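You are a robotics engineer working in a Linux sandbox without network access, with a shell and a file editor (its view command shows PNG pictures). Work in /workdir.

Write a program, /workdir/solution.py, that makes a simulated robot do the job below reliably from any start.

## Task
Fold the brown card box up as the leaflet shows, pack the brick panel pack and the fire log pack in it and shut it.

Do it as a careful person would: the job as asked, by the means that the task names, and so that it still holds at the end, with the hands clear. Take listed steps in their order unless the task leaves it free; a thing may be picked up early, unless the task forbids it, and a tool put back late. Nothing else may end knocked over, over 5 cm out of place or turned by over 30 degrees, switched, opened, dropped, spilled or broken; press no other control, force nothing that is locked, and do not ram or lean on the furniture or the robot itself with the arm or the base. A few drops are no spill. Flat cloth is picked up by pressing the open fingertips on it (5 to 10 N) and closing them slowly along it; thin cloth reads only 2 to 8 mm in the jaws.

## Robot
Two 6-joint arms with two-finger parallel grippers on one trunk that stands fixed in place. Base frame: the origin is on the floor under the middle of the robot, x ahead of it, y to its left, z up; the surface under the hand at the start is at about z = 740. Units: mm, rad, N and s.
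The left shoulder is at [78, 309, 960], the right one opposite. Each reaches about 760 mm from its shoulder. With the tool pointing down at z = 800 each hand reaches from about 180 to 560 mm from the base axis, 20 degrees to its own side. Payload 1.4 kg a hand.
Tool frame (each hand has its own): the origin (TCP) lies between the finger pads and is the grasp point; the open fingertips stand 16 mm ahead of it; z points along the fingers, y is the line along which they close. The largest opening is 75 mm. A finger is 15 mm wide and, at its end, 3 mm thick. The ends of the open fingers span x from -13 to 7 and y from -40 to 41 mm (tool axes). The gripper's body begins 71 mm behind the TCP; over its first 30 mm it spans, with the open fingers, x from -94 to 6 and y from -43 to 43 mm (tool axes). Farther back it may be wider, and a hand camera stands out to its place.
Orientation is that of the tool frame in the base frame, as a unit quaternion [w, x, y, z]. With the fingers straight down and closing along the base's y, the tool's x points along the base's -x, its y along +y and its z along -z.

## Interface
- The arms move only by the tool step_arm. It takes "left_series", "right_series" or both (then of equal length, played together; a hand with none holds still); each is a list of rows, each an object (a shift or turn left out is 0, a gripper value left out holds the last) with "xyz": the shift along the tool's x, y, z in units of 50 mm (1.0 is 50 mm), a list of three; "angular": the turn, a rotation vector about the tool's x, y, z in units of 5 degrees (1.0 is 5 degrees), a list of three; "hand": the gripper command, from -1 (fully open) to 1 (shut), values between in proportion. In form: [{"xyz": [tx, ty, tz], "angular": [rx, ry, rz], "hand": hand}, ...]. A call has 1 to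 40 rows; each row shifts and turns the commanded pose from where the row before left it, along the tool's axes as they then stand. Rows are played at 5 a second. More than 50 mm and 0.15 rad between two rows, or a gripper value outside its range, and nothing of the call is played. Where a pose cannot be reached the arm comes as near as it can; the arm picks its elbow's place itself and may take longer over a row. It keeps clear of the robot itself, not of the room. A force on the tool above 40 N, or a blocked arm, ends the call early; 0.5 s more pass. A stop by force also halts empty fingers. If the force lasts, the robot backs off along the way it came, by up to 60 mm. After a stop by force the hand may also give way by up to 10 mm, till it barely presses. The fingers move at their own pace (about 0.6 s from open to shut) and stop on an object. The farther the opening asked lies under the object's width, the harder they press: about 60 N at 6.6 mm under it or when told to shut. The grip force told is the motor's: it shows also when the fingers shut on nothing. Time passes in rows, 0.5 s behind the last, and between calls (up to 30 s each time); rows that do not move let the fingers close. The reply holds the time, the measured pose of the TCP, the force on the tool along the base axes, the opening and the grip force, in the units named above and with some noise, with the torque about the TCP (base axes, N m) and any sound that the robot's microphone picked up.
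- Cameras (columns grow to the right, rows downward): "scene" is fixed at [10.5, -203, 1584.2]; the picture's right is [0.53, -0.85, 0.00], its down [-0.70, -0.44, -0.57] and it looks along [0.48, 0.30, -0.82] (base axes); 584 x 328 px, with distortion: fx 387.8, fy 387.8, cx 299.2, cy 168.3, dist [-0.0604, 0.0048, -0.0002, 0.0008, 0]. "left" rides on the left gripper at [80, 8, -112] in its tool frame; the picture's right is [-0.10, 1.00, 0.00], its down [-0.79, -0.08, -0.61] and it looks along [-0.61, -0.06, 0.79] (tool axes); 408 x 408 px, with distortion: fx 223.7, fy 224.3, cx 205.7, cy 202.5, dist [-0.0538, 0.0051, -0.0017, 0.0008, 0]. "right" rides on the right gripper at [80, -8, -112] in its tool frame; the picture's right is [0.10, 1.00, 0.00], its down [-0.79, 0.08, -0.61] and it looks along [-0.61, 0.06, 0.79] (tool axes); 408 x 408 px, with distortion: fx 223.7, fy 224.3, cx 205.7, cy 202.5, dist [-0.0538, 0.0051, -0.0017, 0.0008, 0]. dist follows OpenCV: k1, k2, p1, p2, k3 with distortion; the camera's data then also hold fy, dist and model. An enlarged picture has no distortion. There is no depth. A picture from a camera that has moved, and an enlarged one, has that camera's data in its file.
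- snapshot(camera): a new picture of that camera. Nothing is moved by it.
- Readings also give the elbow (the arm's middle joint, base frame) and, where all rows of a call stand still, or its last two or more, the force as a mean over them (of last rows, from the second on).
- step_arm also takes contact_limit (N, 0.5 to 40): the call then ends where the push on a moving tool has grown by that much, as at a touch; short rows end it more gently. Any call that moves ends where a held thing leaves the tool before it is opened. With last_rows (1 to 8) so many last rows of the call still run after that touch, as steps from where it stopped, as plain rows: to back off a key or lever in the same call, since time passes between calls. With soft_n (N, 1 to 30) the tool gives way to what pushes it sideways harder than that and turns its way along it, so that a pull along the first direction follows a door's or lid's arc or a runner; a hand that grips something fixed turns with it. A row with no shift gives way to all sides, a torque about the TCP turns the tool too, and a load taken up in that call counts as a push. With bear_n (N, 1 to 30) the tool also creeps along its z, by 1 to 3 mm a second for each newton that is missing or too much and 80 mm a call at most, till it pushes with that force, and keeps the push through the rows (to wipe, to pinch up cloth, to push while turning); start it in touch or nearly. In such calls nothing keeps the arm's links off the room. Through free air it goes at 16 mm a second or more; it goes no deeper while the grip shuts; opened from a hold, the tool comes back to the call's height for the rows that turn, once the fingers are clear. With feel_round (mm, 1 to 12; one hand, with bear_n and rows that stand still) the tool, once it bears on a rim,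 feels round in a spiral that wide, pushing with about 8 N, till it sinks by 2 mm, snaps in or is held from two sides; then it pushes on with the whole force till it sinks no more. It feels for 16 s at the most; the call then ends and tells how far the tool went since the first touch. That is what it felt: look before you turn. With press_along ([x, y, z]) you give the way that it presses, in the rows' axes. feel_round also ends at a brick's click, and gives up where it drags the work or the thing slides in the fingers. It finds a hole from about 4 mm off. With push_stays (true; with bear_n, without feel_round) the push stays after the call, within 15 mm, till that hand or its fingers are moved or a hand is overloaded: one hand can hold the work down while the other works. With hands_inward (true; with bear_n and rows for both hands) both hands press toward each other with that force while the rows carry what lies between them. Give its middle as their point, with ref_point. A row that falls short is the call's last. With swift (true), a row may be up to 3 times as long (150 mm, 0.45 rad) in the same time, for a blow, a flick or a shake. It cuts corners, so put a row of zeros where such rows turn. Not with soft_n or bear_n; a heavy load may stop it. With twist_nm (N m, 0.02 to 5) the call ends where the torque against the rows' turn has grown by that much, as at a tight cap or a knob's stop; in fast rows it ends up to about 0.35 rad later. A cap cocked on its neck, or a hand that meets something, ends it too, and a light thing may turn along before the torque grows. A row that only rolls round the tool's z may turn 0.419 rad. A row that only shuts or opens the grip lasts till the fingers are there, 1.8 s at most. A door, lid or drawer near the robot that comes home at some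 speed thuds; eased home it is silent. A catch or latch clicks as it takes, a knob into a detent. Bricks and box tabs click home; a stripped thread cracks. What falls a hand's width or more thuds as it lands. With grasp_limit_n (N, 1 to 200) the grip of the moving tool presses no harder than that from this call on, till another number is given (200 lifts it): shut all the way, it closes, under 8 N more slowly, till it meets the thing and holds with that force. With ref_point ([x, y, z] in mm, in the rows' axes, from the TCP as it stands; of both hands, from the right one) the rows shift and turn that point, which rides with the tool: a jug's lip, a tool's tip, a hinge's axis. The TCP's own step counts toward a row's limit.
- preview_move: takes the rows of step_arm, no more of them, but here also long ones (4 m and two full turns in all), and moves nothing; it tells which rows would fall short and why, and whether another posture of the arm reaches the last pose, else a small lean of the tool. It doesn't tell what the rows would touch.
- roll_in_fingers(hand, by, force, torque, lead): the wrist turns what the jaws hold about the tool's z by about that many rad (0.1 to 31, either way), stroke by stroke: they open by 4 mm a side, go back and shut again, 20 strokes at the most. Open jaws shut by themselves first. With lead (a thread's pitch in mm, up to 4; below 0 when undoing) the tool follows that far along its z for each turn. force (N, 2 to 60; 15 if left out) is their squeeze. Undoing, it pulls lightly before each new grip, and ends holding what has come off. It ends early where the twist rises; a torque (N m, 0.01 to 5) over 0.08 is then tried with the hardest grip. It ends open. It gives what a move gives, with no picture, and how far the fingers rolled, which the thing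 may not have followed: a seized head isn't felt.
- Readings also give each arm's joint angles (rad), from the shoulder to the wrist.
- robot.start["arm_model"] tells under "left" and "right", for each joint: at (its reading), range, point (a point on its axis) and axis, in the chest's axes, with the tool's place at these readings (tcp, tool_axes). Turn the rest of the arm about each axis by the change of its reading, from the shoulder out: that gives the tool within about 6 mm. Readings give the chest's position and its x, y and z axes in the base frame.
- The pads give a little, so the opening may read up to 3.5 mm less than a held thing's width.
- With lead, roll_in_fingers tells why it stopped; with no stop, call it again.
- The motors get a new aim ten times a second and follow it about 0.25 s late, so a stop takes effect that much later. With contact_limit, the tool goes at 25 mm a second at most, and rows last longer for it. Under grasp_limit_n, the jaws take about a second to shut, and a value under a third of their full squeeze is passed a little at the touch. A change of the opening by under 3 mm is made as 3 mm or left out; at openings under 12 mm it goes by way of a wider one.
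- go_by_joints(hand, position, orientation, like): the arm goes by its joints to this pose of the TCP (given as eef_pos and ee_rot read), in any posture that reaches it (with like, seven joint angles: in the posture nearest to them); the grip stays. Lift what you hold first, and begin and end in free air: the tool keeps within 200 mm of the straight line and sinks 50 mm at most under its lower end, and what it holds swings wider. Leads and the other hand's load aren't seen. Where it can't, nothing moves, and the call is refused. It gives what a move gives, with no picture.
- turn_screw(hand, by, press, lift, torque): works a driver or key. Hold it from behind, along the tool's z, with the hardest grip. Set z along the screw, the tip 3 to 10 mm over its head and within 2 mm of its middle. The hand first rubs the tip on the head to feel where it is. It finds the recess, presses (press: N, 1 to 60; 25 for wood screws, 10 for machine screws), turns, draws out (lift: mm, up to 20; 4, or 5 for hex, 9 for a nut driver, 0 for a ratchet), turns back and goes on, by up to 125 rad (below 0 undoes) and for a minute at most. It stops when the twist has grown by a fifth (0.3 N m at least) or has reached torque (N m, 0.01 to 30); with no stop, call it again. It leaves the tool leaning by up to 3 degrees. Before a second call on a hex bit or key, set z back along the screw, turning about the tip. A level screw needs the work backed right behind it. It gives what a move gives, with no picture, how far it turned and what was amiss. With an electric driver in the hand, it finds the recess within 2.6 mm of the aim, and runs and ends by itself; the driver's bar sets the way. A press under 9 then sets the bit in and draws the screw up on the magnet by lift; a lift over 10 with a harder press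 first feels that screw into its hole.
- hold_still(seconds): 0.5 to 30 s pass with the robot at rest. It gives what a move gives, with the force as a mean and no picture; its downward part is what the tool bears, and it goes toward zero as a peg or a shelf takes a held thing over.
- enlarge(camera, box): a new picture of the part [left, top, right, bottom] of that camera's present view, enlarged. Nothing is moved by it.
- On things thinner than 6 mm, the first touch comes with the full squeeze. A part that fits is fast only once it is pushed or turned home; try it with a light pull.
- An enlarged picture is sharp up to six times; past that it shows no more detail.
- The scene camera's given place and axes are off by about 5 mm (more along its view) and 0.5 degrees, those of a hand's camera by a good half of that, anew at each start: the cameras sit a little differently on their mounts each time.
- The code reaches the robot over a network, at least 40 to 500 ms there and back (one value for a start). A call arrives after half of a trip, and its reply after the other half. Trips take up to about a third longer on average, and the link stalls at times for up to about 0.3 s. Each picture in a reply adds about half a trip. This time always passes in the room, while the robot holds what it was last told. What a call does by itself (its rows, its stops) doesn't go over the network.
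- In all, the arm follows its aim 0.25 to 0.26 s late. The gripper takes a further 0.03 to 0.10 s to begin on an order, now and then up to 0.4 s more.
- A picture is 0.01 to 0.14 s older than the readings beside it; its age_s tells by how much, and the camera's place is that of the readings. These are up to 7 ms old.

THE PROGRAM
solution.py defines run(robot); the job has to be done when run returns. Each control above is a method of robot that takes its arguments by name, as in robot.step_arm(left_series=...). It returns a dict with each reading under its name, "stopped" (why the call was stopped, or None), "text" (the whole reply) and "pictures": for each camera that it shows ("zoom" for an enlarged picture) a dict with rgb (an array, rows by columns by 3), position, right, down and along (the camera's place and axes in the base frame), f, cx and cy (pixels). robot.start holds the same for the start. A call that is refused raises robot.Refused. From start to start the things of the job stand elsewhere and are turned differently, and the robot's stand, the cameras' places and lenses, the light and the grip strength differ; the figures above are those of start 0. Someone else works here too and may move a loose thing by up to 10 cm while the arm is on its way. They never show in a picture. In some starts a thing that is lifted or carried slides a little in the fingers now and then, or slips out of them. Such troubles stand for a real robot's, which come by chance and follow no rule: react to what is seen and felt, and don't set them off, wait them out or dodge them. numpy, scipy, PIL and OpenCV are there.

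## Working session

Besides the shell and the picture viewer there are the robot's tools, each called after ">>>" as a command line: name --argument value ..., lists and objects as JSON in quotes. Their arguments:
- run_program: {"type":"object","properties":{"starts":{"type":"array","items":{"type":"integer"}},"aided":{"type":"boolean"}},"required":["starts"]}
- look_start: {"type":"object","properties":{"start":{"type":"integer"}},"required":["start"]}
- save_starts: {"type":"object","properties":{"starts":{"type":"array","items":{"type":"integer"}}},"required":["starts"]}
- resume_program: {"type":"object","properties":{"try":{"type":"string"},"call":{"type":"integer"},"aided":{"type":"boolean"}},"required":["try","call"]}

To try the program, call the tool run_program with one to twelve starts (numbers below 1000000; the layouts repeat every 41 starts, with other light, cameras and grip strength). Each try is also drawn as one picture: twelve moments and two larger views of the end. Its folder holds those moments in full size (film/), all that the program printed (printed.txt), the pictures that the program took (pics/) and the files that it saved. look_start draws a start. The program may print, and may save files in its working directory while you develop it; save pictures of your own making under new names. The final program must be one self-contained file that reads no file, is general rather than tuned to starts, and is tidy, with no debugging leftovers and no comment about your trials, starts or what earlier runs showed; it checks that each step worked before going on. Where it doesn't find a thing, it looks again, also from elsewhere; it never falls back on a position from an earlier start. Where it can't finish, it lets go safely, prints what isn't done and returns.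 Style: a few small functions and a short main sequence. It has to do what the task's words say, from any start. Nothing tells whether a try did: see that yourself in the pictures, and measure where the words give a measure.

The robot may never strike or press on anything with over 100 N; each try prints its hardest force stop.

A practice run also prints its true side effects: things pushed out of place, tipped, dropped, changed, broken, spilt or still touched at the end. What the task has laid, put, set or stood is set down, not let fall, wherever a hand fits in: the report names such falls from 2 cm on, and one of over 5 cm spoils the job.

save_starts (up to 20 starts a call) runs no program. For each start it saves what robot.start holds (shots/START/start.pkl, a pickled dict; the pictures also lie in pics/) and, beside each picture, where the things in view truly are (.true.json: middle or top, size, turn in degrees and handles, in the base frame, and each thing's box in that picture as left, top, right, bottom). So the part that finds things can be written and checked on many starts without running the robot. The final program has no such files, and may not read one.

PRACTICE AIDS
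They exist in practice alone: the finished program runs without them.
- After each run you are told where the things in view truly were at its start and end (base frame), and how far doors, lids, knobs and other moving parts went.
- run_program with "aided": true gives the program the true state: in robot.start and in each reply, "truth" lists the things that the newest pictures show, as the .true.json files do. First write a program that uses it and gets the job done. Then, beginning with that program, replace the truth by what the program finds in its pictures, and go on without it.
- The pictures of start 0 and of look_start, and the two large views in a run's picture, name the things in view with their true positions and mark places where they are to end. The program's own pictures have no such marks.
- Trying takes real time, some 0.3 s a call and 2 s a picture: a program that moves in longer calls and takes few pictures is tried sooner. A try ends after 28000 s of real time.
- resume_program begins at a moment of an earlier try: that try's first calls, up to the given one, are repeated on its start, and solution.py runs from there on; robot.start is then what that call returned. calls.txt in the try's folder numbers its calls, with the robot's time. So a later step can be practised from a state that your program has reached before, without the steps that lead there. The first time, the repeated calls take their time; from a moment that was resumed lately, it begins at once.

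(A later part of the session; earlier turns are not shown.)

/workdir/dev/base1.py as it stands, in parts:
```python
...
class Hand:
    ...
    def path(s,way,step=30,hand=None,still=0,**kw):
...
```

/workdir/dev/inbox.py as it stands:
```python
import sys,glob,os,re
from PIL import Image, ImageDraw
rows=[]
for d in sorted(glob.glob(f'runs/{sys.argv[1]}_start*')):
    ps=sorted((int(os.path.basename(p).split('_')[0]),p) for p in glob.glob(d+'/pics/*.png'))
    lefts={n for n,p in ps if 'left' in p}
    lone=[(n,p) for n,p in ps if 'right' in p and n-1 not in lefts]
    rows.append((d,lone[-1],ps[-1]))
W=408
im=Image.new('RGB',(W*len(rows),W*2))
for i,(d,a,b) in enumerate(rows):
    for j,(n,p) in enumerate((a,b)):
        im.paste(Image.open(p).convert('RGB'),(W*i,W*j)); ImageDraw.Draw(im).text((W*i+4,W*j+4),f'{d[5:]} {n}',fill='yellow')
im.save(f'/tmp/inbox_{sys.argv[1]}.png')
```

View /tmp/inbox_117.png

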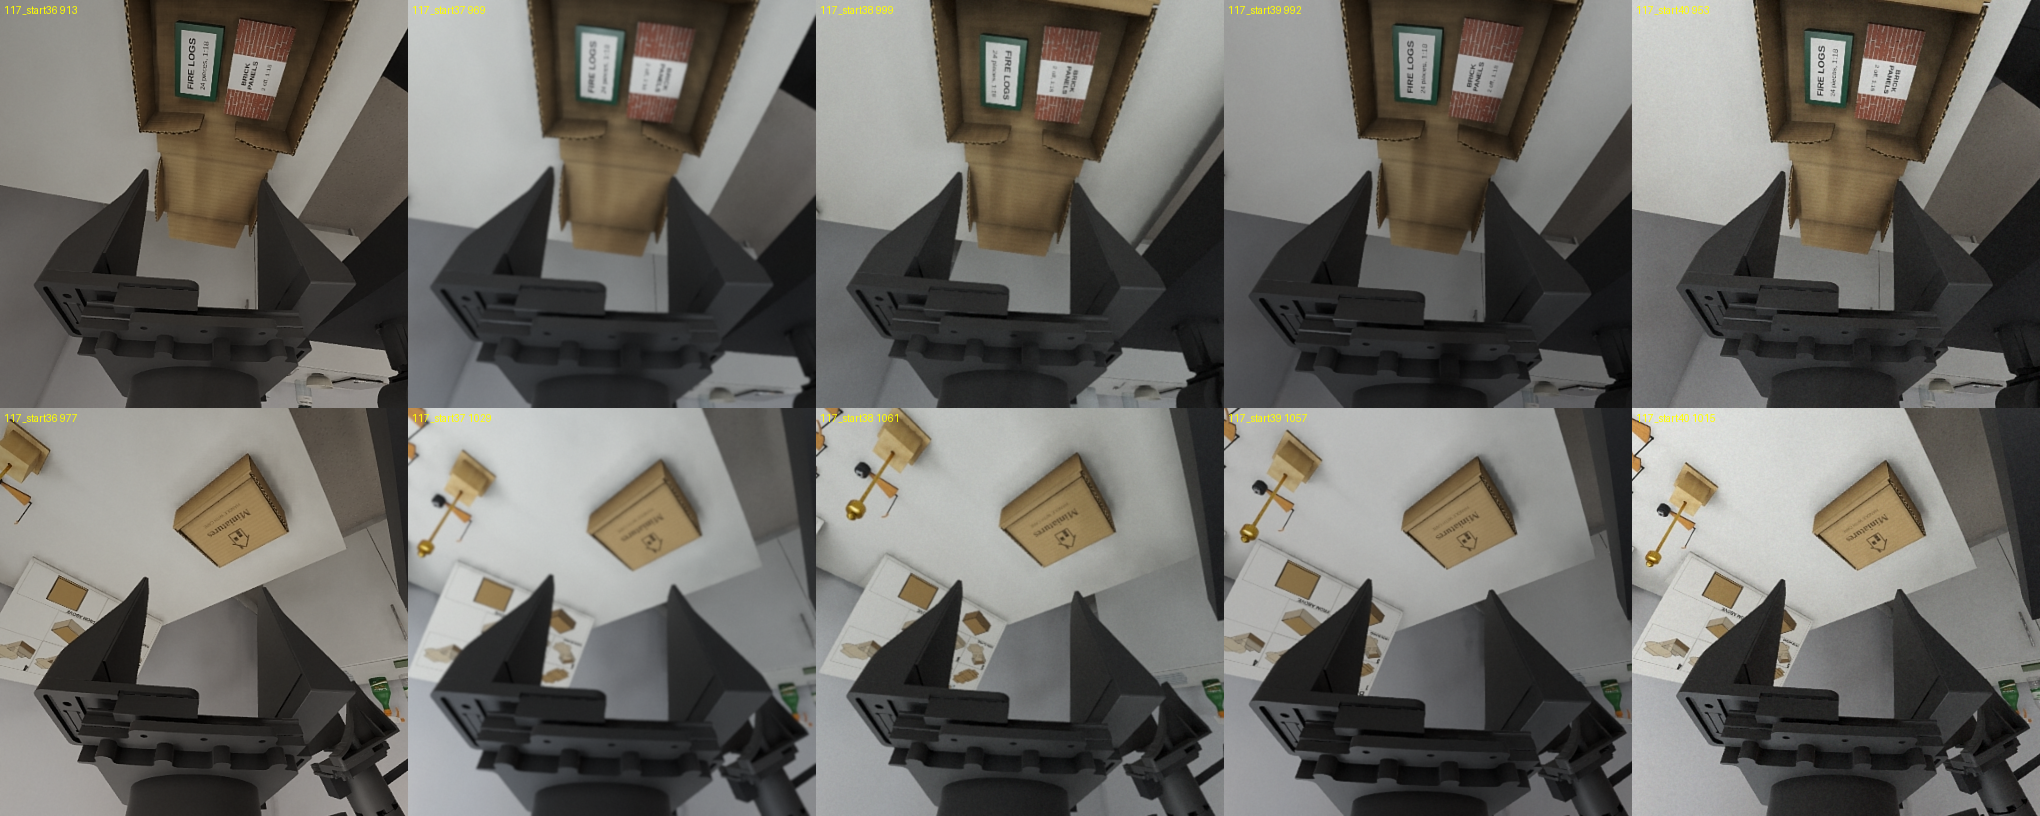

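>>> run_program --starts '[114,404,107,1027,1044,1031]'

```text
start 114: the program ran to its end; ended at 2079 s after 1103 calls; force stops 0; side effects: none; picture: runs/118_start114/film.png
truly, at the start (base frame, mm): brown card box middle [334.0, 190.0, 741.0], turned -128.0 degrees; brick panel pack middle [539.0, -66.0, 748.0], turned 9.0 degrees; brown card box inside top [335.0, 189.0, 743.0], turned -128.0 degrees; fire log pack middle [657.0, -12.0, 748.0], turned 56.0 degrees; brown card box front wall middle [264.0, 246.0, 741.0], turned to -0.0 degrees (shut 90.0, open 0.0); brown card box left side middle [397.0, 270.0, 741.0], turned to -0.0 degrees (shut 90.0, open 0.0); brown card box back wall middle [405.0, 134.0, 741.0], turned to -0.0 degrees (shut 90.0, open 0.0); brown card box wall top middle [241.0, 263.0, 741.0], turned to -0.0 degrees (shut 90.0, open 0.0); brown card box left front ear middle [327.0, 326.0, 741.0], turned to -0.0 degrees (shut 90.0, open 0.0); brown card box right side middle [271.0, 110.0, 741.0], turned to -0.0 degrees (shut 90.0, open 0.0); brown card box inner wall middle [219.0, 281.0, 741.0], turned to -0.0 degrees (shut 90.0, open 0.0); brown card box left back ear middle [467.0, 215.0, 741.0], turned to 0.0 degrees (shut 90.0, open 0.0); brown card box right front ear middle [200.0, 166.0, 741.0], turned to -0.0 degrees (shut 90.0, open 0.0); brown card box right back ear middle [341.0, 55.0, 741.0], turned to 0.0 degrees (shut 90.0, open 0.0); brown card box lid middle [471.0, 82.0, 741.0], turned to -0.0 degrees (shut 90.0, open 0.0); brown card box left lid wing middle [529.0, 151.0, 741.0], turned to 0.0 degrees (shut 90.0, open 0.0)
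truly, at the end (base frame, mm): brown card box wall top middle [371.0, -35.0, 793.0], turned to 90.0 degrees (shut 90.0, open 0.0); brass tie rod middle [505.0, -159.0, 836.0], turned 90.0 degrees; brown card box front wall middle [371.0, -38.0, 767.0], turned to 89.4 degrees (shut 90.0, open 0.0); brown card box inner wall middle [371.0, -31.0, 767.0], turned to 89.2 degrees (shut 90.0, open 0.0); brown card box lid middle [372.0, 33.0, 790.0], turned to 95.0 degrees (shut 90.0, open 0.0); brown card box lid flap middle [371.0, -27.0, 766.0], turned to 84.7 degrees (shut 90.0, open 0.0); brown card box left lid wing middle [301.0, 32.0, 771.0], turned to 94.0 degrees (shut 90.0, open 0.0); brown card box left side middle [295.0, 27.0, 767.0], turned to 89.8 degrees (shut 90.0, open 0.0); brown card box back wall middle [372.0, 91.0, 767.0], turned to 87.8 degrees (shut 90.0, open 0.0); brown card box right side middle [448.0, 25.0, 767.0], turned to 89.8 degrees (shut 90.0, open 0.0); stair tread middle [482.0, -270.0, 773.0], turned 96.0 degrees; stair tread middle [603.0, -157.0, 773.0], turned 84.0 degrees; stair tread middle [546.0, -268.0, 773.0], turned 95.0 degrees
truly, parts that move: brown card box front wall turns from 90 (shut) to 0 (open) degrees: -0 at the start, -0.1 to 90.6 on the way, 89.4 at the end; brown card box left side turns from 90 (shut) to 0 (open) degrees: -0 at the start, -0 to 145.5 on the way, 89.8 at the end; brown card box back wall turns from 90 (shut) to 0 (open) degrees: -0 at the start, -2.1 to 90.7 on the way, 87.8 at the end; brown card box wall top turns from 90 (shut) to 0 (open) degrees: -0 at the start, -0 to 98.5 on the way, 90 at the end; brown card box left front ear turns from 90 (shut) to 0 (open) degrees: -0 at the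 start, -25.9 to 149.7 on the way, 89.6 at the end; brown card box right side turns from 90 (shut) to 0 (open) degrees: -0 at the start, -0 to 144.9 on the way, 89.8 at the end; brown card box inner wall turns from 90 (shut) to 0 (open) degrees: -0 at the start, -0 to 106.3 on the way, 89.2 at the end; brown card box left back ear turns from 90 (shut) to 0 (open) degrees: 0 at the start, -25.8 to 159.1 on the way, 90.2 at the end
the fire log pack was not gripped
The box is folded, packed and shut.

start 404: the program ran to its end; ended at 1792 s after 1004 calls; force stops 0; side effects: none; picture: runs/118_start404/film.png
truly, at the start (base frame, mm): brown card box middle [476.0, -106.0, 741.0], turned -173.0 degrees; brick panel pack middle [663.0, -1.0, 748.0], turned 65.0 degrees; brown card box inside top [476.0, -107.0, 743.0], turned -173.0 degrees; fire log pack middle [614.0, 99.0, 748.0], turned -166.0 degrees; brown card box right back ear middle [385.0, -206.0, 741.0], turned to 0.0 degrees (shut 90.0, open 0.0); brown card box right side middle [375.0, -118.0, 741.0], turned to -0.0 degrees (shut 90.0, open 0.0); brown card box back wall middle [487.0, -195.0, 741.0], turned to -0.0 degrees (shut 90.0, open 0.0); brown card box right lid wing middle [407.0, -292.0, 741.0], turned to 0.0 degrees (shut 90.0, open 0.0); brown card box right front ear middle [364.0, -28.0, 741.0], turned to -0.0 degrees (shut 90.0, open 0.0); brown card box lid middle [497.0, -279.0, 741.0], turned to -0.0 degrees (shut 90.0, open 0.0); brown card box front wall middle [465.0, -17.0, 741.0], turned to -0.0 degrees (shut 90.0, open 0.0); brown card box wall top middle [462.0, 12.0, 741.0], turned to -0.0 degrees (shut 90.0, open 0.0); brown card box left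 back ear middle [588.0, -182.0, 741.0], turned to 0.0 degrees (shut 90.0, open 0.0); brown card box left side middle [577.0, -94.0, 741.0], turned to -0.0 degrees (shut 90.0, open 0.0); brown card box inner wall middle [459.0, 40.0, 741.0], turned to -0.0 degrees (shut 90.0, open 0.0); brown card box lid flap middle [506.0, -358.0, 741.0], turned to -0.0 degrees (shut 90.0, open 0.0)
truly, at the end (base frame, mm): brown card box middle [364.0, -28.0, 741.0], turned 179.0 degrees; brown card box wall top middle [365.0, 33.0, 793.0], turned to 90.5 degrees (shut 90.0, open 0.0); brown card box front wall middle [365.0, 37.0, 767.0], turned to 89.4 degrees (shut 90.0, open 0.0); brown card box inner wall middle [365.0, 30.0, 767.0], turned to 88.7 degrees (shut 90.0, open 0.0); brown card box lid flap middle [365.0, 25.0, 766.0], turned to 85.0 degrees (shut 90.0, open 0.0); brown card box lid middle [364.0, -35.0, 790.0], turned to 94.7 degrees (shut 90.0, open 0.0); brown card box right lid wing middle [294.0, -32.0, 771.0], turned to 97.5 degrees (shut 90.0, open 0.0); brown card box right side middle [287.0, -27.0, 767.0], turned to 89.7 degrees (shut 90.0, open 0.0); brown card box back wall middle [363.0, -93.0, 767.0], turned to 87.7 degrees (shut 90.0, open 0.0); brown card box left side middle [441.0, -28.0, 767.0], turned to 89.7 degrees (shut 90.0, open 0.0); leaflet middle [556.0, 333.0, 873.0], turned 9.0 degrees
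truly, parts that move: brown card box right back ear turns from 90 (shut) to 0 (open) degrees: 0 at the start, -25.6 to 160.4 on the way, 89.6 at the end; brown card box right side turns from 90 (shut) to 0 (open) degrees: -0 at the start, -0 to 145.4 on the way, 89.7 at the end; brown card box back wall turns from 90 (shut) to 0 (open) degrees: -0 at the start, -0.8 to 90.7 on the way, 87.7 at the end; brown card box right lid wing turns from 90 (shut) to 0 (open) degrees: 0 at the start, 0 to 165 on the way, 97.5 at the end; brown card box right front ear turns from 90 (shut) to 0 (open) degrees: -0 at the start, -25.7 to 150 on the way, 89.6 at the end; brown card box lid turns from 90 (shut) to 0 (open) degrees: -0 at the start, -0 to 94.7 on the way, 94.7 at the end; brown card box front wall turns from 90 (shut) to 0 (open) degrees: -0 at the start, -0 to 90.6 on the way, 89.4 at the end; brown card box wall top turns from 90 (shut) to 0 (open) degrees: -0 at the start, -0 to 98.5 on the way, 90.5 at the end
The table ends on the right, so the job is done mirrored: left and right are changed over from here on.
The box is folded, packed and shut.

start 107: the program ran to its end; ended at 2125 s after 1053 calls; force stops 0; side effects: none; picture: runs/118_start107/film.png
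truly, at the start (base frame, mm): brown card box middle [408.0, 211.0, 741.0], turned -96.0 degrees; brick panel pack middle [402.0, -32.0, 748.0], turned -173.0 degrees; brown card box inside top [410.0, 211.0, 743.0], turned -96.0 degrees; fire log pack middle [577.0, -41.0, 748.0], turned 72.0 degrees; brass tie rod middle [455.0, -158.0, 836.0], turned 90.0 degrees; brown card box front wall middle [319.0, 221.0, 741.0], turned to -0.0 degrees (shut 90.0, open 0.0); brown card box wall top middle [290.0, 224.0, 741.0], turned to -0.0 degrees (shut 90.0, open 0.0); brown card box inner wall middle [262.0, 227.0, 741.0], turned to -0.0 degrees (shut 90.0, open 0.0); brown card box left front ear middle [330.0, 323.0, 741.0], turned to -0.0 degrees (shut 90.0, open 0.0); brown card box right front ear middle [308.0, 120.0, 741.0], turned to -0.0 degrees (shut 90.0, open 0.0); brown card box left side middle [419.0, 313.0, 741.0], turned to -0.0 degrees (shut 90.0, open 0.0); brown card box right side middle [397.0, 110.0, 741.0], turned to -0.0 degrees (shut 90.0, open 0.0); brown card box back wall middle [498.0, 202.0, 741.0], turned to -0.0 degrees (shut 90.0, open 0.0); stair tread middle [433.0, -270.0, 773.0], turned 96.0 degrees; brown card box left back ear middle [508.0, 303.0, 741.0], turned to 0.0 degrees (shut 90.0, open 0.0); brown card box right back ear middle [486.0, 100.0, 741.0], turned to 0.0 degrees (shut 90.0, open 0.0)
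truly, at the end (base frame, mm): brown card box middle [361.0, 32.0, 741.0], turned 1.0 degrees; brass tie rod middle [455.0, -158.0, 836.0], turned 90.0 degrees; brown card box wall top middle [362.0, -29.0, 793.0], turned to 90.4 degrees (shut 90.0, open 0.0); brown card box front wall middle [362.0, -32.0, 767.0], turned to 89.4 degrees (shut 90.0, open 0.0); brown card box inner wall middle [362.0, -25.0, 767.0], turned to 88.8 degrees (shut 90.0, open 0.0); brown card box lid flap middle [362.0, -21.0, 768.0], turned to 86.1 degrees (shut 90.0, open 0.0); brown card box lid middle [361.0, 39.0, 791.0], turned to 93.7 degrees (shut 90.0, open 0.0); brown card box left lid wing middle [291.0, 36.0, 772.0], turned to 96.6 degrees (shut 90.0, open 0.0); brown card box left side middle [285.0, 31.0, 767.0], turned to 89.7 degrees (shut 90.0, open 0.0); brown card box right side middle [438.0, 33.0, 767.0], turned to 89.7 degrees (shut 90.0, open 0.0); brown card box back wall middle [360.0, 97.0, 767.0], turned to 88.0 degrees (shut 90.0, open 0.0); stair tread middle [433.0, -270.0, 773.0], turned 96.0 degrees; stair tread middle [553.0, -157.0, 773.0], turned 84.0 degrees; stair tread middle [496.0, -268.0, 773.0], turned 95.0 degrees; stair tread middle [561.0, -271.0, 773.0], turned 90.0 degrees
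truly, parts that move: brown card box front wall turns from 90 (shut) to 0 (open) degrees: -0 at the start, -0.1 to 90.7 on the way, 89.4 at the end; brown card box wall top turns from 90 (shut) to 0 (open) degrees: -0 at the start, -0 to 98.7 on the way, 90.4 at the end; brown card box inner wall turns from 90 (shut) to 0 (open) degrees: -0 at the start, -0.5 to 110 on the way, 88.8 at the end; brown card box left front ear turns from 90 (shut) to 0 (open) degrees: -0 at the start, -22.7 to 149.9 on the way, 89.6 at the end; brown card box right front ear turns from 90 (shut) to 0 (open) degrees: -0 at the start, -16.9 to 150.1 on the way, 89.6 at the end; brown card box left side turns from 90 (shut) to 0 (open) degrees: -0 at the start, -0 to 144.4 on the way, 89.7 at the end; brown card box right side turns from 90 (shut) to 0 (open) degrees: -0 at the start, -0 to 142.3 on the way, 89.7 at the end; brown card box back wall turns from 90 (shut) to 0 (open) degrees: -0 at the start, -1.8 to 90.8 on the way, 88 at the end
the finger slipped off the right side
The box is folded, packed and shut.

start 1027: the program ran to its end; ended at 1826 s after 1010 calls; force stops 0; side effects: none; picture: runs/118_start1027/film.png
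truly, at the start (base frame, mm): brown card box middle [410.0, 29.0, 741.0], turned -57.0 degrees; brick panel pack middle [583.0, -103.0, 748.0], turned -12.0 degrees; brown card box inside top [411.0, 30.0, 743.0], turned -57.0 degrees; fire log pack middle [537.0, -213.0, 748.0], turned -56.0 degrees; brown card box left side middle [354.0, 114.0, 741.0], turned to -0.0 degrees (shut 90.0, open 0.0); brown card box left front ear middle [279.0, 65.0, 741.0], turned to -0.0 degrees (shut 90.0, open 0.0); brown card box right front ear middle [391.0, -106.0, 741.0], turned to -0.0 degrees (shut 90.0, open 0.0); brown card box front wall middle [335.0, -20.0, 741.0], turned to -0.0 degrees (shut 90.0, open 0.0); brown card box left back ear middle [428.0, 163.0, 741.0], turned to 0.0 degrees (shut 90.0, open 0.0); brown card box wall top middle [311.0, -36.0, 741.0], turned to -0.0 degrees (shut 90.0, open 0.0); brown card box inner wall middle [287.0, -52.0, 741.0], turned to -0.0 degrees (shut 90.0, open 0.0); brown card box back wall middle [485.0, 78.0, 741.0], turned to -0.0 degrees (shut 90.0, open 0.0); brown card box right side middle [466.0, -56.0, 741.0], turned to -0.0 degrees (shut 90.0, open 0.0); brown card box left lid wing middle [508.0, 202.0, 741.0], turned to 0.0 degrees (shut 90.0, open 0.0); brown card box lid middle [555.0, 125.0, 741.0], turned to -0.0 degrees (shut 90.0, open 0.0); brown card box right back ear middle [541.0, -7.0, 741.0], turned to 0.0 degrees (shut 90.0, open 0.0)
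truly, at the end (base frame, mm): brown card box inside top [373.0, -73.0, 743.0], turned 0.0 degrees; brown card box wall top middle [373.0, -136.0, 792.0], turned to 90.7 degrees (shut 90.0, open 0.0); brown card box lid middle [373.0, -68.0, 790.0], turned to 95.0 degrees (shut 90.0, open 0.0); brown card box front wall middle [373.0, -139.0, 767.0], turned to 89.4 degrees (shut 90.0, open 0.0); brown card box inner wall middle [373.0, -132.0, 767.0], turned to 88.5 degrees (shut 90.0, open 0.0); brown card box lid flap middle [373.0, -127.0, 766.0], turned to 84.7 degrees (shut 90.0, open 0.0); brown card box left lid wing middle [303.0, -70.0, 771.0], turned to 95.1 degrees (shut 90.0, open 0.0); brown card box left side middle [296.0, -75.0, 767.0], turned to 89.8 degrees (shut 90.0, open 0.0); brown card box right side middle [450.0, -75.0, 767.0], turned to 89.7 degrees (shut 90.0, open 0.0); brown card box back wall middle [373.0, -10.0, 767.0], turned to 87.7 degrees (shut 90.0, open 0.0); brass tie rod middle [555.0, -359.0, 836.0], turned 90.0 degrees
truly, parts that move: brown card box left side turns from 90 (shut) to 0 (open) degrees: -0 at the start, -0 to 142 on the way, 89.8 at the end; brown card box left front ear turns from 90 (shut) to 0 (open) degrees: -0 at the start, -16 to 150.4 on the way, 89.6 at the end; brown card box right front ear turns from 90 (shut) to 0 (open) degrees: -0 at the start, -25 to 149.9 on the way, 89.6 at the end; brown card box front wall turns from 90 (shut) to 0 (open) degrees: -0 at the start, -0.1 to 90.6 on the way, 89.4 at the end; brown card box left back ear turns from 90 (shut) to 0 (open) degrees: 0 at the start, -15.9 to 158.7 on the way, 89.9 at the end; brown card box wall top turns from 90 (shut) to 0 (open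) degrees: -0 at the start, -0 to 98.7 on the way, 90.7 at the end; brown card box inner wall turns from 90 (shut) to 0 (open) degrees: -0 at the start, -0 to 108.5 on the way, 88.5 at the end; brown card box back wall turns from 90 (shut) to 0 (open) degrees: -0 at the start, -2.1 to 90.7 on the way, 87.7 at the end
The box is folded, packed and shut.

start 1044: the program ran to its end; ended at 1843 s after 1042 calls; force stops 0; side effects: none; picture: runs/118_start1044/film.png
truly, at the start (base frame, mm): brown card box middle [335.0, 110.0, 741.0], turned -80.0 degrees; brick panel pack middle [530.0, -39.0, 748.0], turned -95.0 degrees; brown card box inside top [337.0, 110.0, 743.0], turned -80.0 degrees; fire log pack middle [410.0, -112.0, 748.0], turned 57.0 degrees; brown card box left side middle [318.0, 211.0, 741.0], turned to -0.0 degrees (shut 90.0, open 0.0); brown card box front wall middle [247.0, 95.0, 741.0], turned to -0.0 degrees (shut 90.0, open 0.0); brown card box left front ear middle [229.0, 195.0, 741.0], turned to -0.0 degrees (shut 90.0, open 0.0); brown card box wall top middle [218.0, 90.0, 741.0], turned to -0.0 degrees (shut 90.0, open 0.0); brown card box inner wall middle [190.0, 85.0, 741.0], turned to -0.0 degrees (shut 90.0, open 0.0); brown card box back wall middle [424.0, 125.0, 741.0], turned to -0.0 degrees (shut 90.0, open 0.0); brown card box left back ear middle [406.0, 226.0, 741.0], turned to 0.0 degrees (shut 90.0, open 0.0); brown card box right side middle [352.0, 9.0, 741.0], turned to -0.0 degrees (shut 90.0, open 0.0); brown card box right front ear middle [263.0, -6.0, 741.0], turned to -0.0 degrees (shut 90.0, open 0.0); brown card box right back ear middle [440.0, 24.0, 741.0], turned to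 0.0 degrees (shut 90.0, open 0.0); brown card box lid middle [507.0, 139.0, 741.0], turned to -0.0 degrees (shut 90.0, open 0.0); brown card box left lid wing middle [494.0, 229.0, 741.0], turned to 0.0 degrees (shut 90.0, open 0.0)
truly, at the end (base frame, mm): brass tie rod middle [455.0, -208.0, 836.0], turned 90.0 degrees; brown card box wall top middle [345.0, -28.0, 793.0], turned to 89.6 degrees (shut 90.0, open 0.0); brown card box front wall middle [345.0, -31.0, 767.0], turned to 89.4 degrees (shut 90.0, open 0.0); brown card box inner wall middle [345.0, -24.0, 767.0], turned to 89.6 degrees (shut 90.0, open 0.0); brown card box lid flap middle [345.0, -20.0, 766.0], turned to 84.9 degrees (shut 90.0, open 0.0); brown card box lid middle [346.0, 40.0, 790.0], turned to 94.8 degrees (shut 90.0, open 0.0); brown card box left lid wing middle [276.0, 39.0, 771.0], turned to 94.0 degrees (shut 90.0, open 0.0); brown card box left side middle [269.0, 34.0, 767.0], turned to 89.7 degrees (shut 90.0, open 0.0); brown card box back wall middle [347.0, 98.0, 767.0], turned to 87.7 degrees (shut 90.0, open 0.0); brown card box right side middle [423.0, 32.0, 767.0], turned to 89.7 degrees (shut 90.0, open 0.0); stair tread middle [433.0, -320.0, 773.0], turned 96.0 degrees; stair tread middle [553.0, -207.0, 773.0], turned 84.0 degrees; stair tread middle [496.0, -318.0, 773.0], turned 95.0 degrees
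truly, parts that move: brown card box left side turns from 90 (shut) to 0 (open) degrees: -0 at the start, -0 to 146.8 on the way, 89.7 at the end; brown card box front wall turns from 90 (shut) to 0 (open) degrees: -0 at the start, -0.1 to 90.6 on the way, 89.4 at the end; brown card box left front ear turns from 90 (shut) to 0 (open) degrees: -0 at the start, -27.9 to 149.8 on the way, 89.6 at the end; brown card box wall top turns from 90 (shut) to 0 (open) degrees: -0 at the start, -0 to 98.7 on the way, 89.6 at the end; brown card box inner wall turns from 90 (shut) to 0 (open) degrees: -0 at the start, -0 to 102.4 on the way, 89.6 at the end; brown card box back wall turns from 90 (shut) to 0 (open) degrees: -0 at the start, -1.3 to 90.7 on the way, 87.7 at the end; brown card box left back ear turns from 90 (shut) to 0 (open) degrees: 0 at the start, -27.9 to 158.2 on the way, 90 at the end; brown card box right side turns from 90 (shut) to 0 (open) degrees: -0 at the start, -0 to 143.9 on the way, 89.7 at the end
The box is folded, packed and shut.

start 1031: the program ran to its end; ended at 1757 s after 976 calls; force stops 0; side effects: none; picture: runs/118_start1031/film.png
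truly, at the start (base frame, mm): brown card box middle [344.0, -49.0, 741.0], turned -55.0 degrees; brick panel pack middle [658.0, -84.0, 748.0], turned 74.0 degrees; brown card box inside top [346.0, -48.0, 743.0], turned -55.0 degrees; fire log pack middle [428.0, -237.0, 748.0], turned 141.0 degrees; brown card box left side middle [285.0, 35.0, 741.0], turned to -0.0 degrees (shut 90.0, open 0.0); brown card box left front ear middle [212.0, -18.0, 741.0], turned to -0.0 degrees (shut 90.0, open 0.0); brown card box left back ear middle [358.0, 86.0, 741.0], turned to 0.0 degrees (shut 90.0, open 0.0); brass tie rod middle [505.0, -309.0, 836.0], turned 90.0 degrees; brown card box front wall middle [271.0, -101.0, 741.0], turned to -0.0 degrees (shut 90.0, open 0.0); brown card box back wall middle [418.0, 3.0, 741.0], turned to -0.0 degrees (shut 90.0, open 0.0); brown card box wall top middle [248.0, -117.0, 741.0], turned to -0.0 degrees (shut 90.0, open 0.0); brown card box left lid wing middle [436.0, 128.0, 741.0], turned to 0.0 degrees (shut 90.0, open 0.0); brown card box right front ear middle [330.0, -184.0, 741.0], turned to -0.0 degrees (shut 90.0, open 0.0); brown card box inner wall middle [224.0, -134.0, 741.0], turned to -0.0 degrees (shut 90.0, open 0.0); brown card box lid middle [487.0, 52.0, 741.0], turned to -0.0 degrees (shut 90.0, open 0.0); brown card box right side middle [403.0, -132.0, 741.0], turned to -0.0 degrees (shut 90.0, open 0.0)
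truly, at the end (base frame, mm): brown card box wall top middle [369.0, -125.0, 792.0], turned to 90.7 degrees (shut 90.0, open 0.0); brown card box front wall middle [369.0, -129.0, 767.0], turned to 89.4 degrees (shut 90.0, open 0.0); brown card box inner wall middle [369.0, -121.0, 767.0], turned to 88.5 degrees (shut 90.0, open 0.0); brown card box lid middle [370.0, -57.0, 790.0], turned to 95.1 degrees (shut 90.0, open 0.0); brown card box lid flap middle [369.0, -117.0, 766.0], turned to 84.6 degrees (shut 90.0, open 0.0); brass tie rod middle [505.0, -309.0, 836.0], turned 90.0 degrees; brown card box left lid wing middle [298.0, -59.0, 771.0], turned to 91.7 degrees (shut 90.0, open 0.0); brown card box left side middle [293.0, -64.0, 767.0], turned to 89.8 degrees (shut 90.0, open 0.0); brown card box right side middle [446.0, -65.0, 767.0], turned to 89.8 degrees (shut 90.0, open 0.0); brown card box back wall middle [370.0, 1.0, 767.0], turned to 87.7 degrees (shut 90.0, open 0.0); stair tread middle [482.0, -420.0, 773.0], turned 96.0 degrees; stair tread middle [603.0, -307.0, 773.0], turned 84.0 degrees
truly, parts that move: brown card box left side turns from 90 (shut) to 0 (open) degrees: -0 at the start, -0 to 141.5 on the way, 89.8 at the end; brown card box left front ear turns from 90 (shut) to 0 (open) degrees: -0 at the start, -14.3 to 150 on the way, 89.6 at the end; brown card box left back ear turns from 90 (shut) to 0 (open) degrees: 0 at the start, -14.3 to 163.8 on the way, 90 at the end; brown card box front wall turns from 90 (shut) to 0 (open) degrees: -0 at the start, -0.1 to 90.7 on the way, 89.4 at the end; brown card box back wall turns from 90 (shut) to 0 (open) degrees: -0 at the start, -0.7 to 90.7 on the way, 87.7 at the end;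 brown card box wall top turns from 90 (shut) to 0 (open) degrees: -0 at the start, -0 to 98.4 on the way, 90.7 at the end; brown card box left lid wing turns from 90 (shut) to 0 (open) degrees: 0 at the start, 0 to 155.3 on the way, 91.7 at the end; brown card box right front ear turns from 90 (shut) to 0 (open) degrees: -0 at the start, -26.6 to 149.8 on the way, 89.6 at the end
the finger slipped off the right wing
the finger slipped off the left wing
The box is folded, packed and shut.
```

```bash
cd /workdir && md5sum solution.py && python3 dev/inbox.py 118; ls runs/118_start114/pics/*.png | tail -42 | xargs -n1 basename | tr '\n' ' '
```

```text
cb91f20218ef6862c5840b24dfb8526d  solution.py
313_right.png 319_right.png 326_right.png 390_left.png 391_right.png 413_left.png 414_right.png 480_left.png 481_right.png 508_left.png 509_right.png 533_left.png 534_right.png 561_left.png 562_right.png 586_left.png 587_right.png 608_left.png 609_right.png 638_left.png 639_right.png 686_left.png 687_right.png 703_left.png 704_right.png 724_left.png 725_right.png 747_left.png 748_right.png 772_left.png 773_right.png 818_left.png 819_right.png 884_left.png 885_right.png 907_left.png 908_right.png 965_left.png 966_right.png 975_right.png 997_left.png 998_right.png 
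```

View /tmp/inbox_118.png

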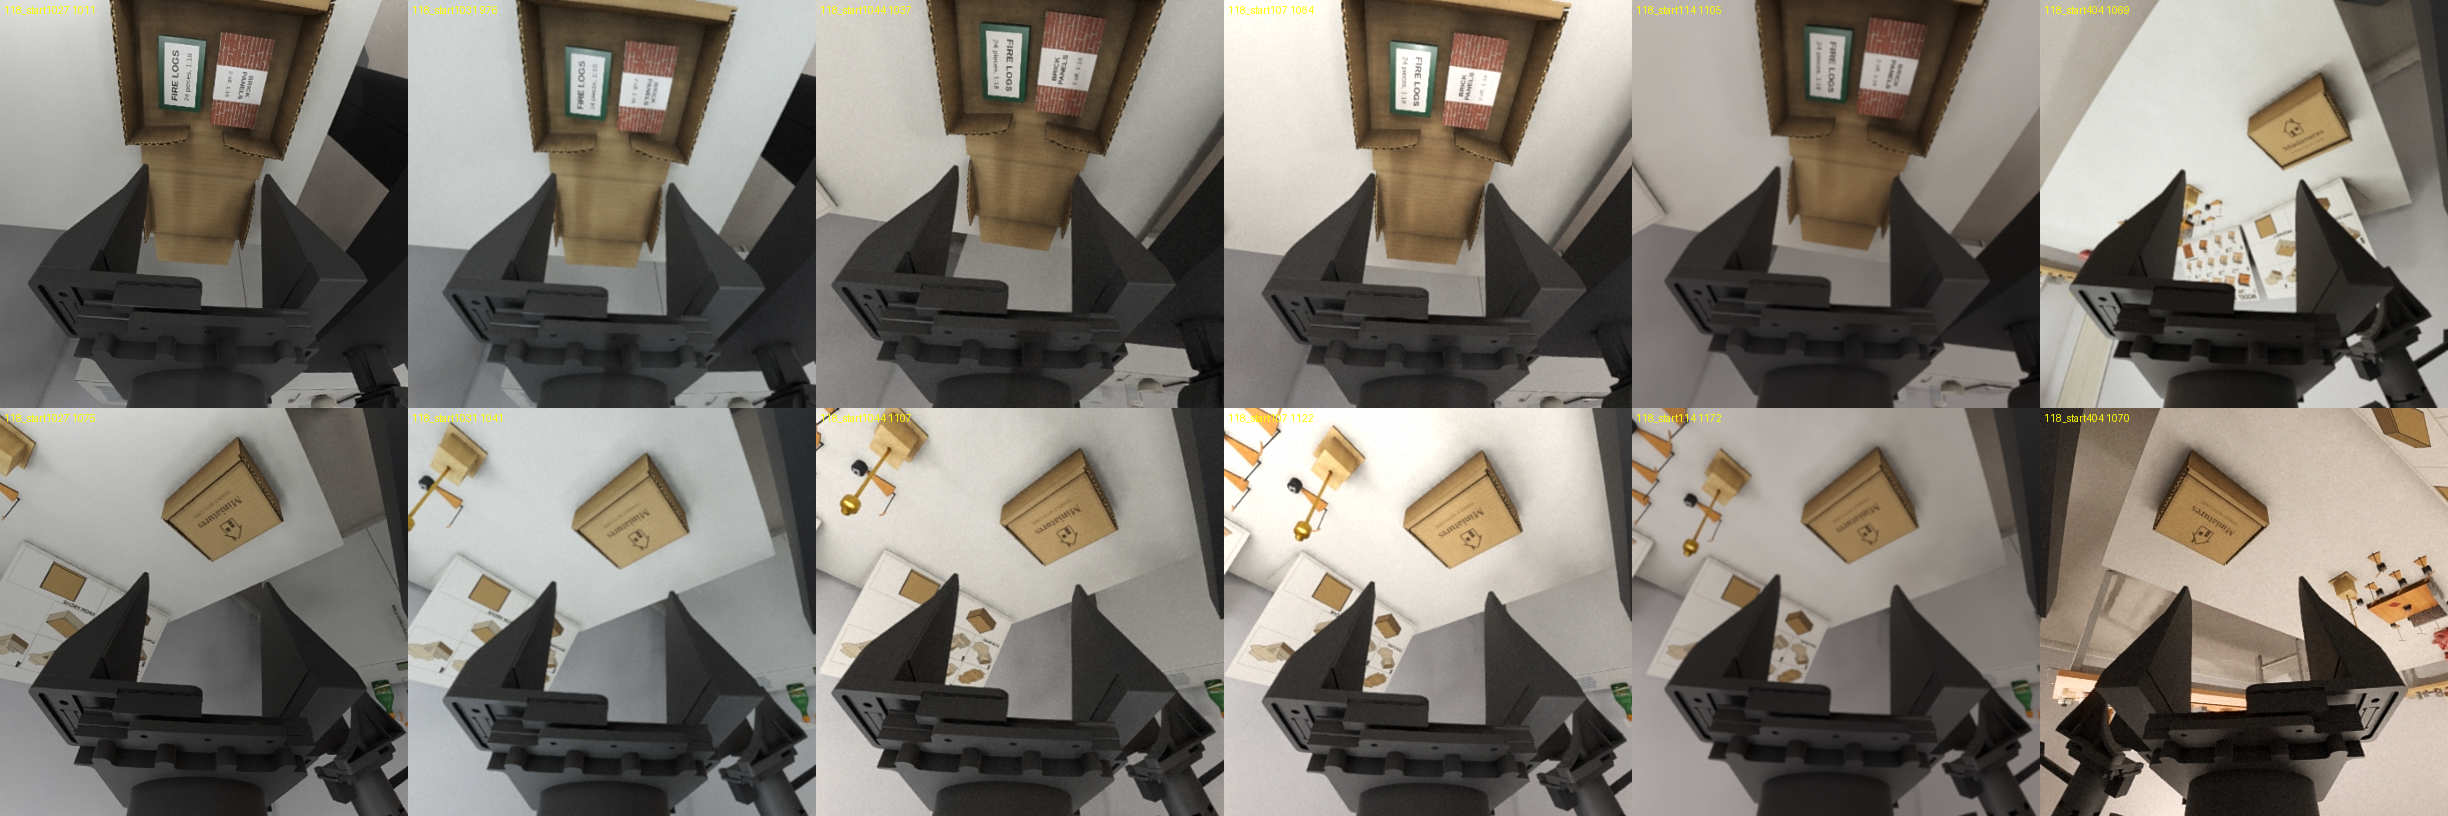

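```bash
cd /workdir && python3 - <<'E'
import glob,os,cv2,numpy as np
def singles(run,cam):
    fs=sorted(glob.glob(f'runs/{run}/pics/*.png'),key=lambda f:int(os.path.basename(f).split('_')[0])); ns={int(os.path.basename(f).split('_')[0]) for f in fs}
    return [f for f in fs if cam in os.path.basename(f) and not {int(os.path.basename(f).split('_')[0])+d for d in (1,-1)}&ns]
fs=singles('118_start404','left')[-1:]+singles('118_start114','right')[-6:-2]
ims=[]
for f in fs:
    i=cv2.imread(f); cv2.putText(i,f[9:].replace('/pics/',' '),(4,14),0,0.5,(0,255,255),1); ims.append(i)
cv2.imwrite('/tmp/check_118.png',np.hstack(ims))
E
```

```text
(no output)
```

View /tmp/check_118.png

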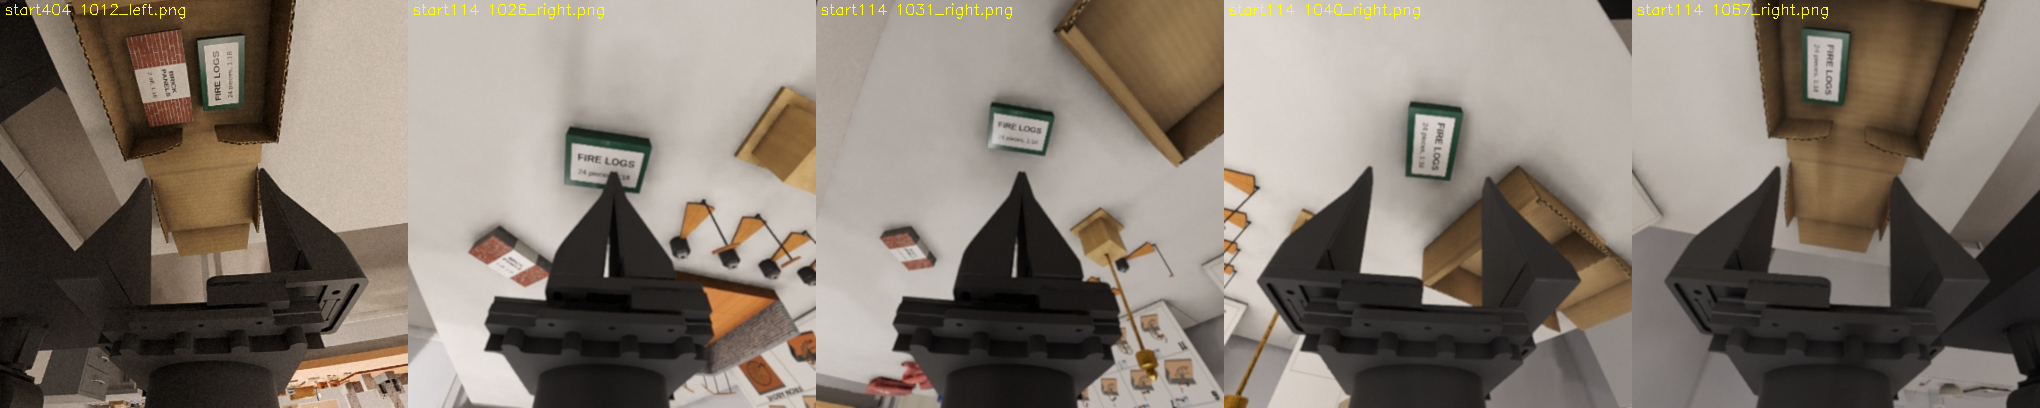

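```bash
cd /workdir && md5sum solution.py runs/117_start36/solution.py runs/118_start1031/solution.py && wc -l solution.py && grep -nE "truth|open\(|pickle|imwrite" solution.py; python3 -m py_compile solution.py && echo compiles
```

```text
cb91f20218ef6862c5840b24dfb8526d  solution.py
cb91f20218ef6862c5840b24dfb8526d  runs/117_start36/solution.py
cb91f20218ef6862c5840b24dfb8526d  runs/118_start1031/solution.py
1656 solution.py
compiles
```

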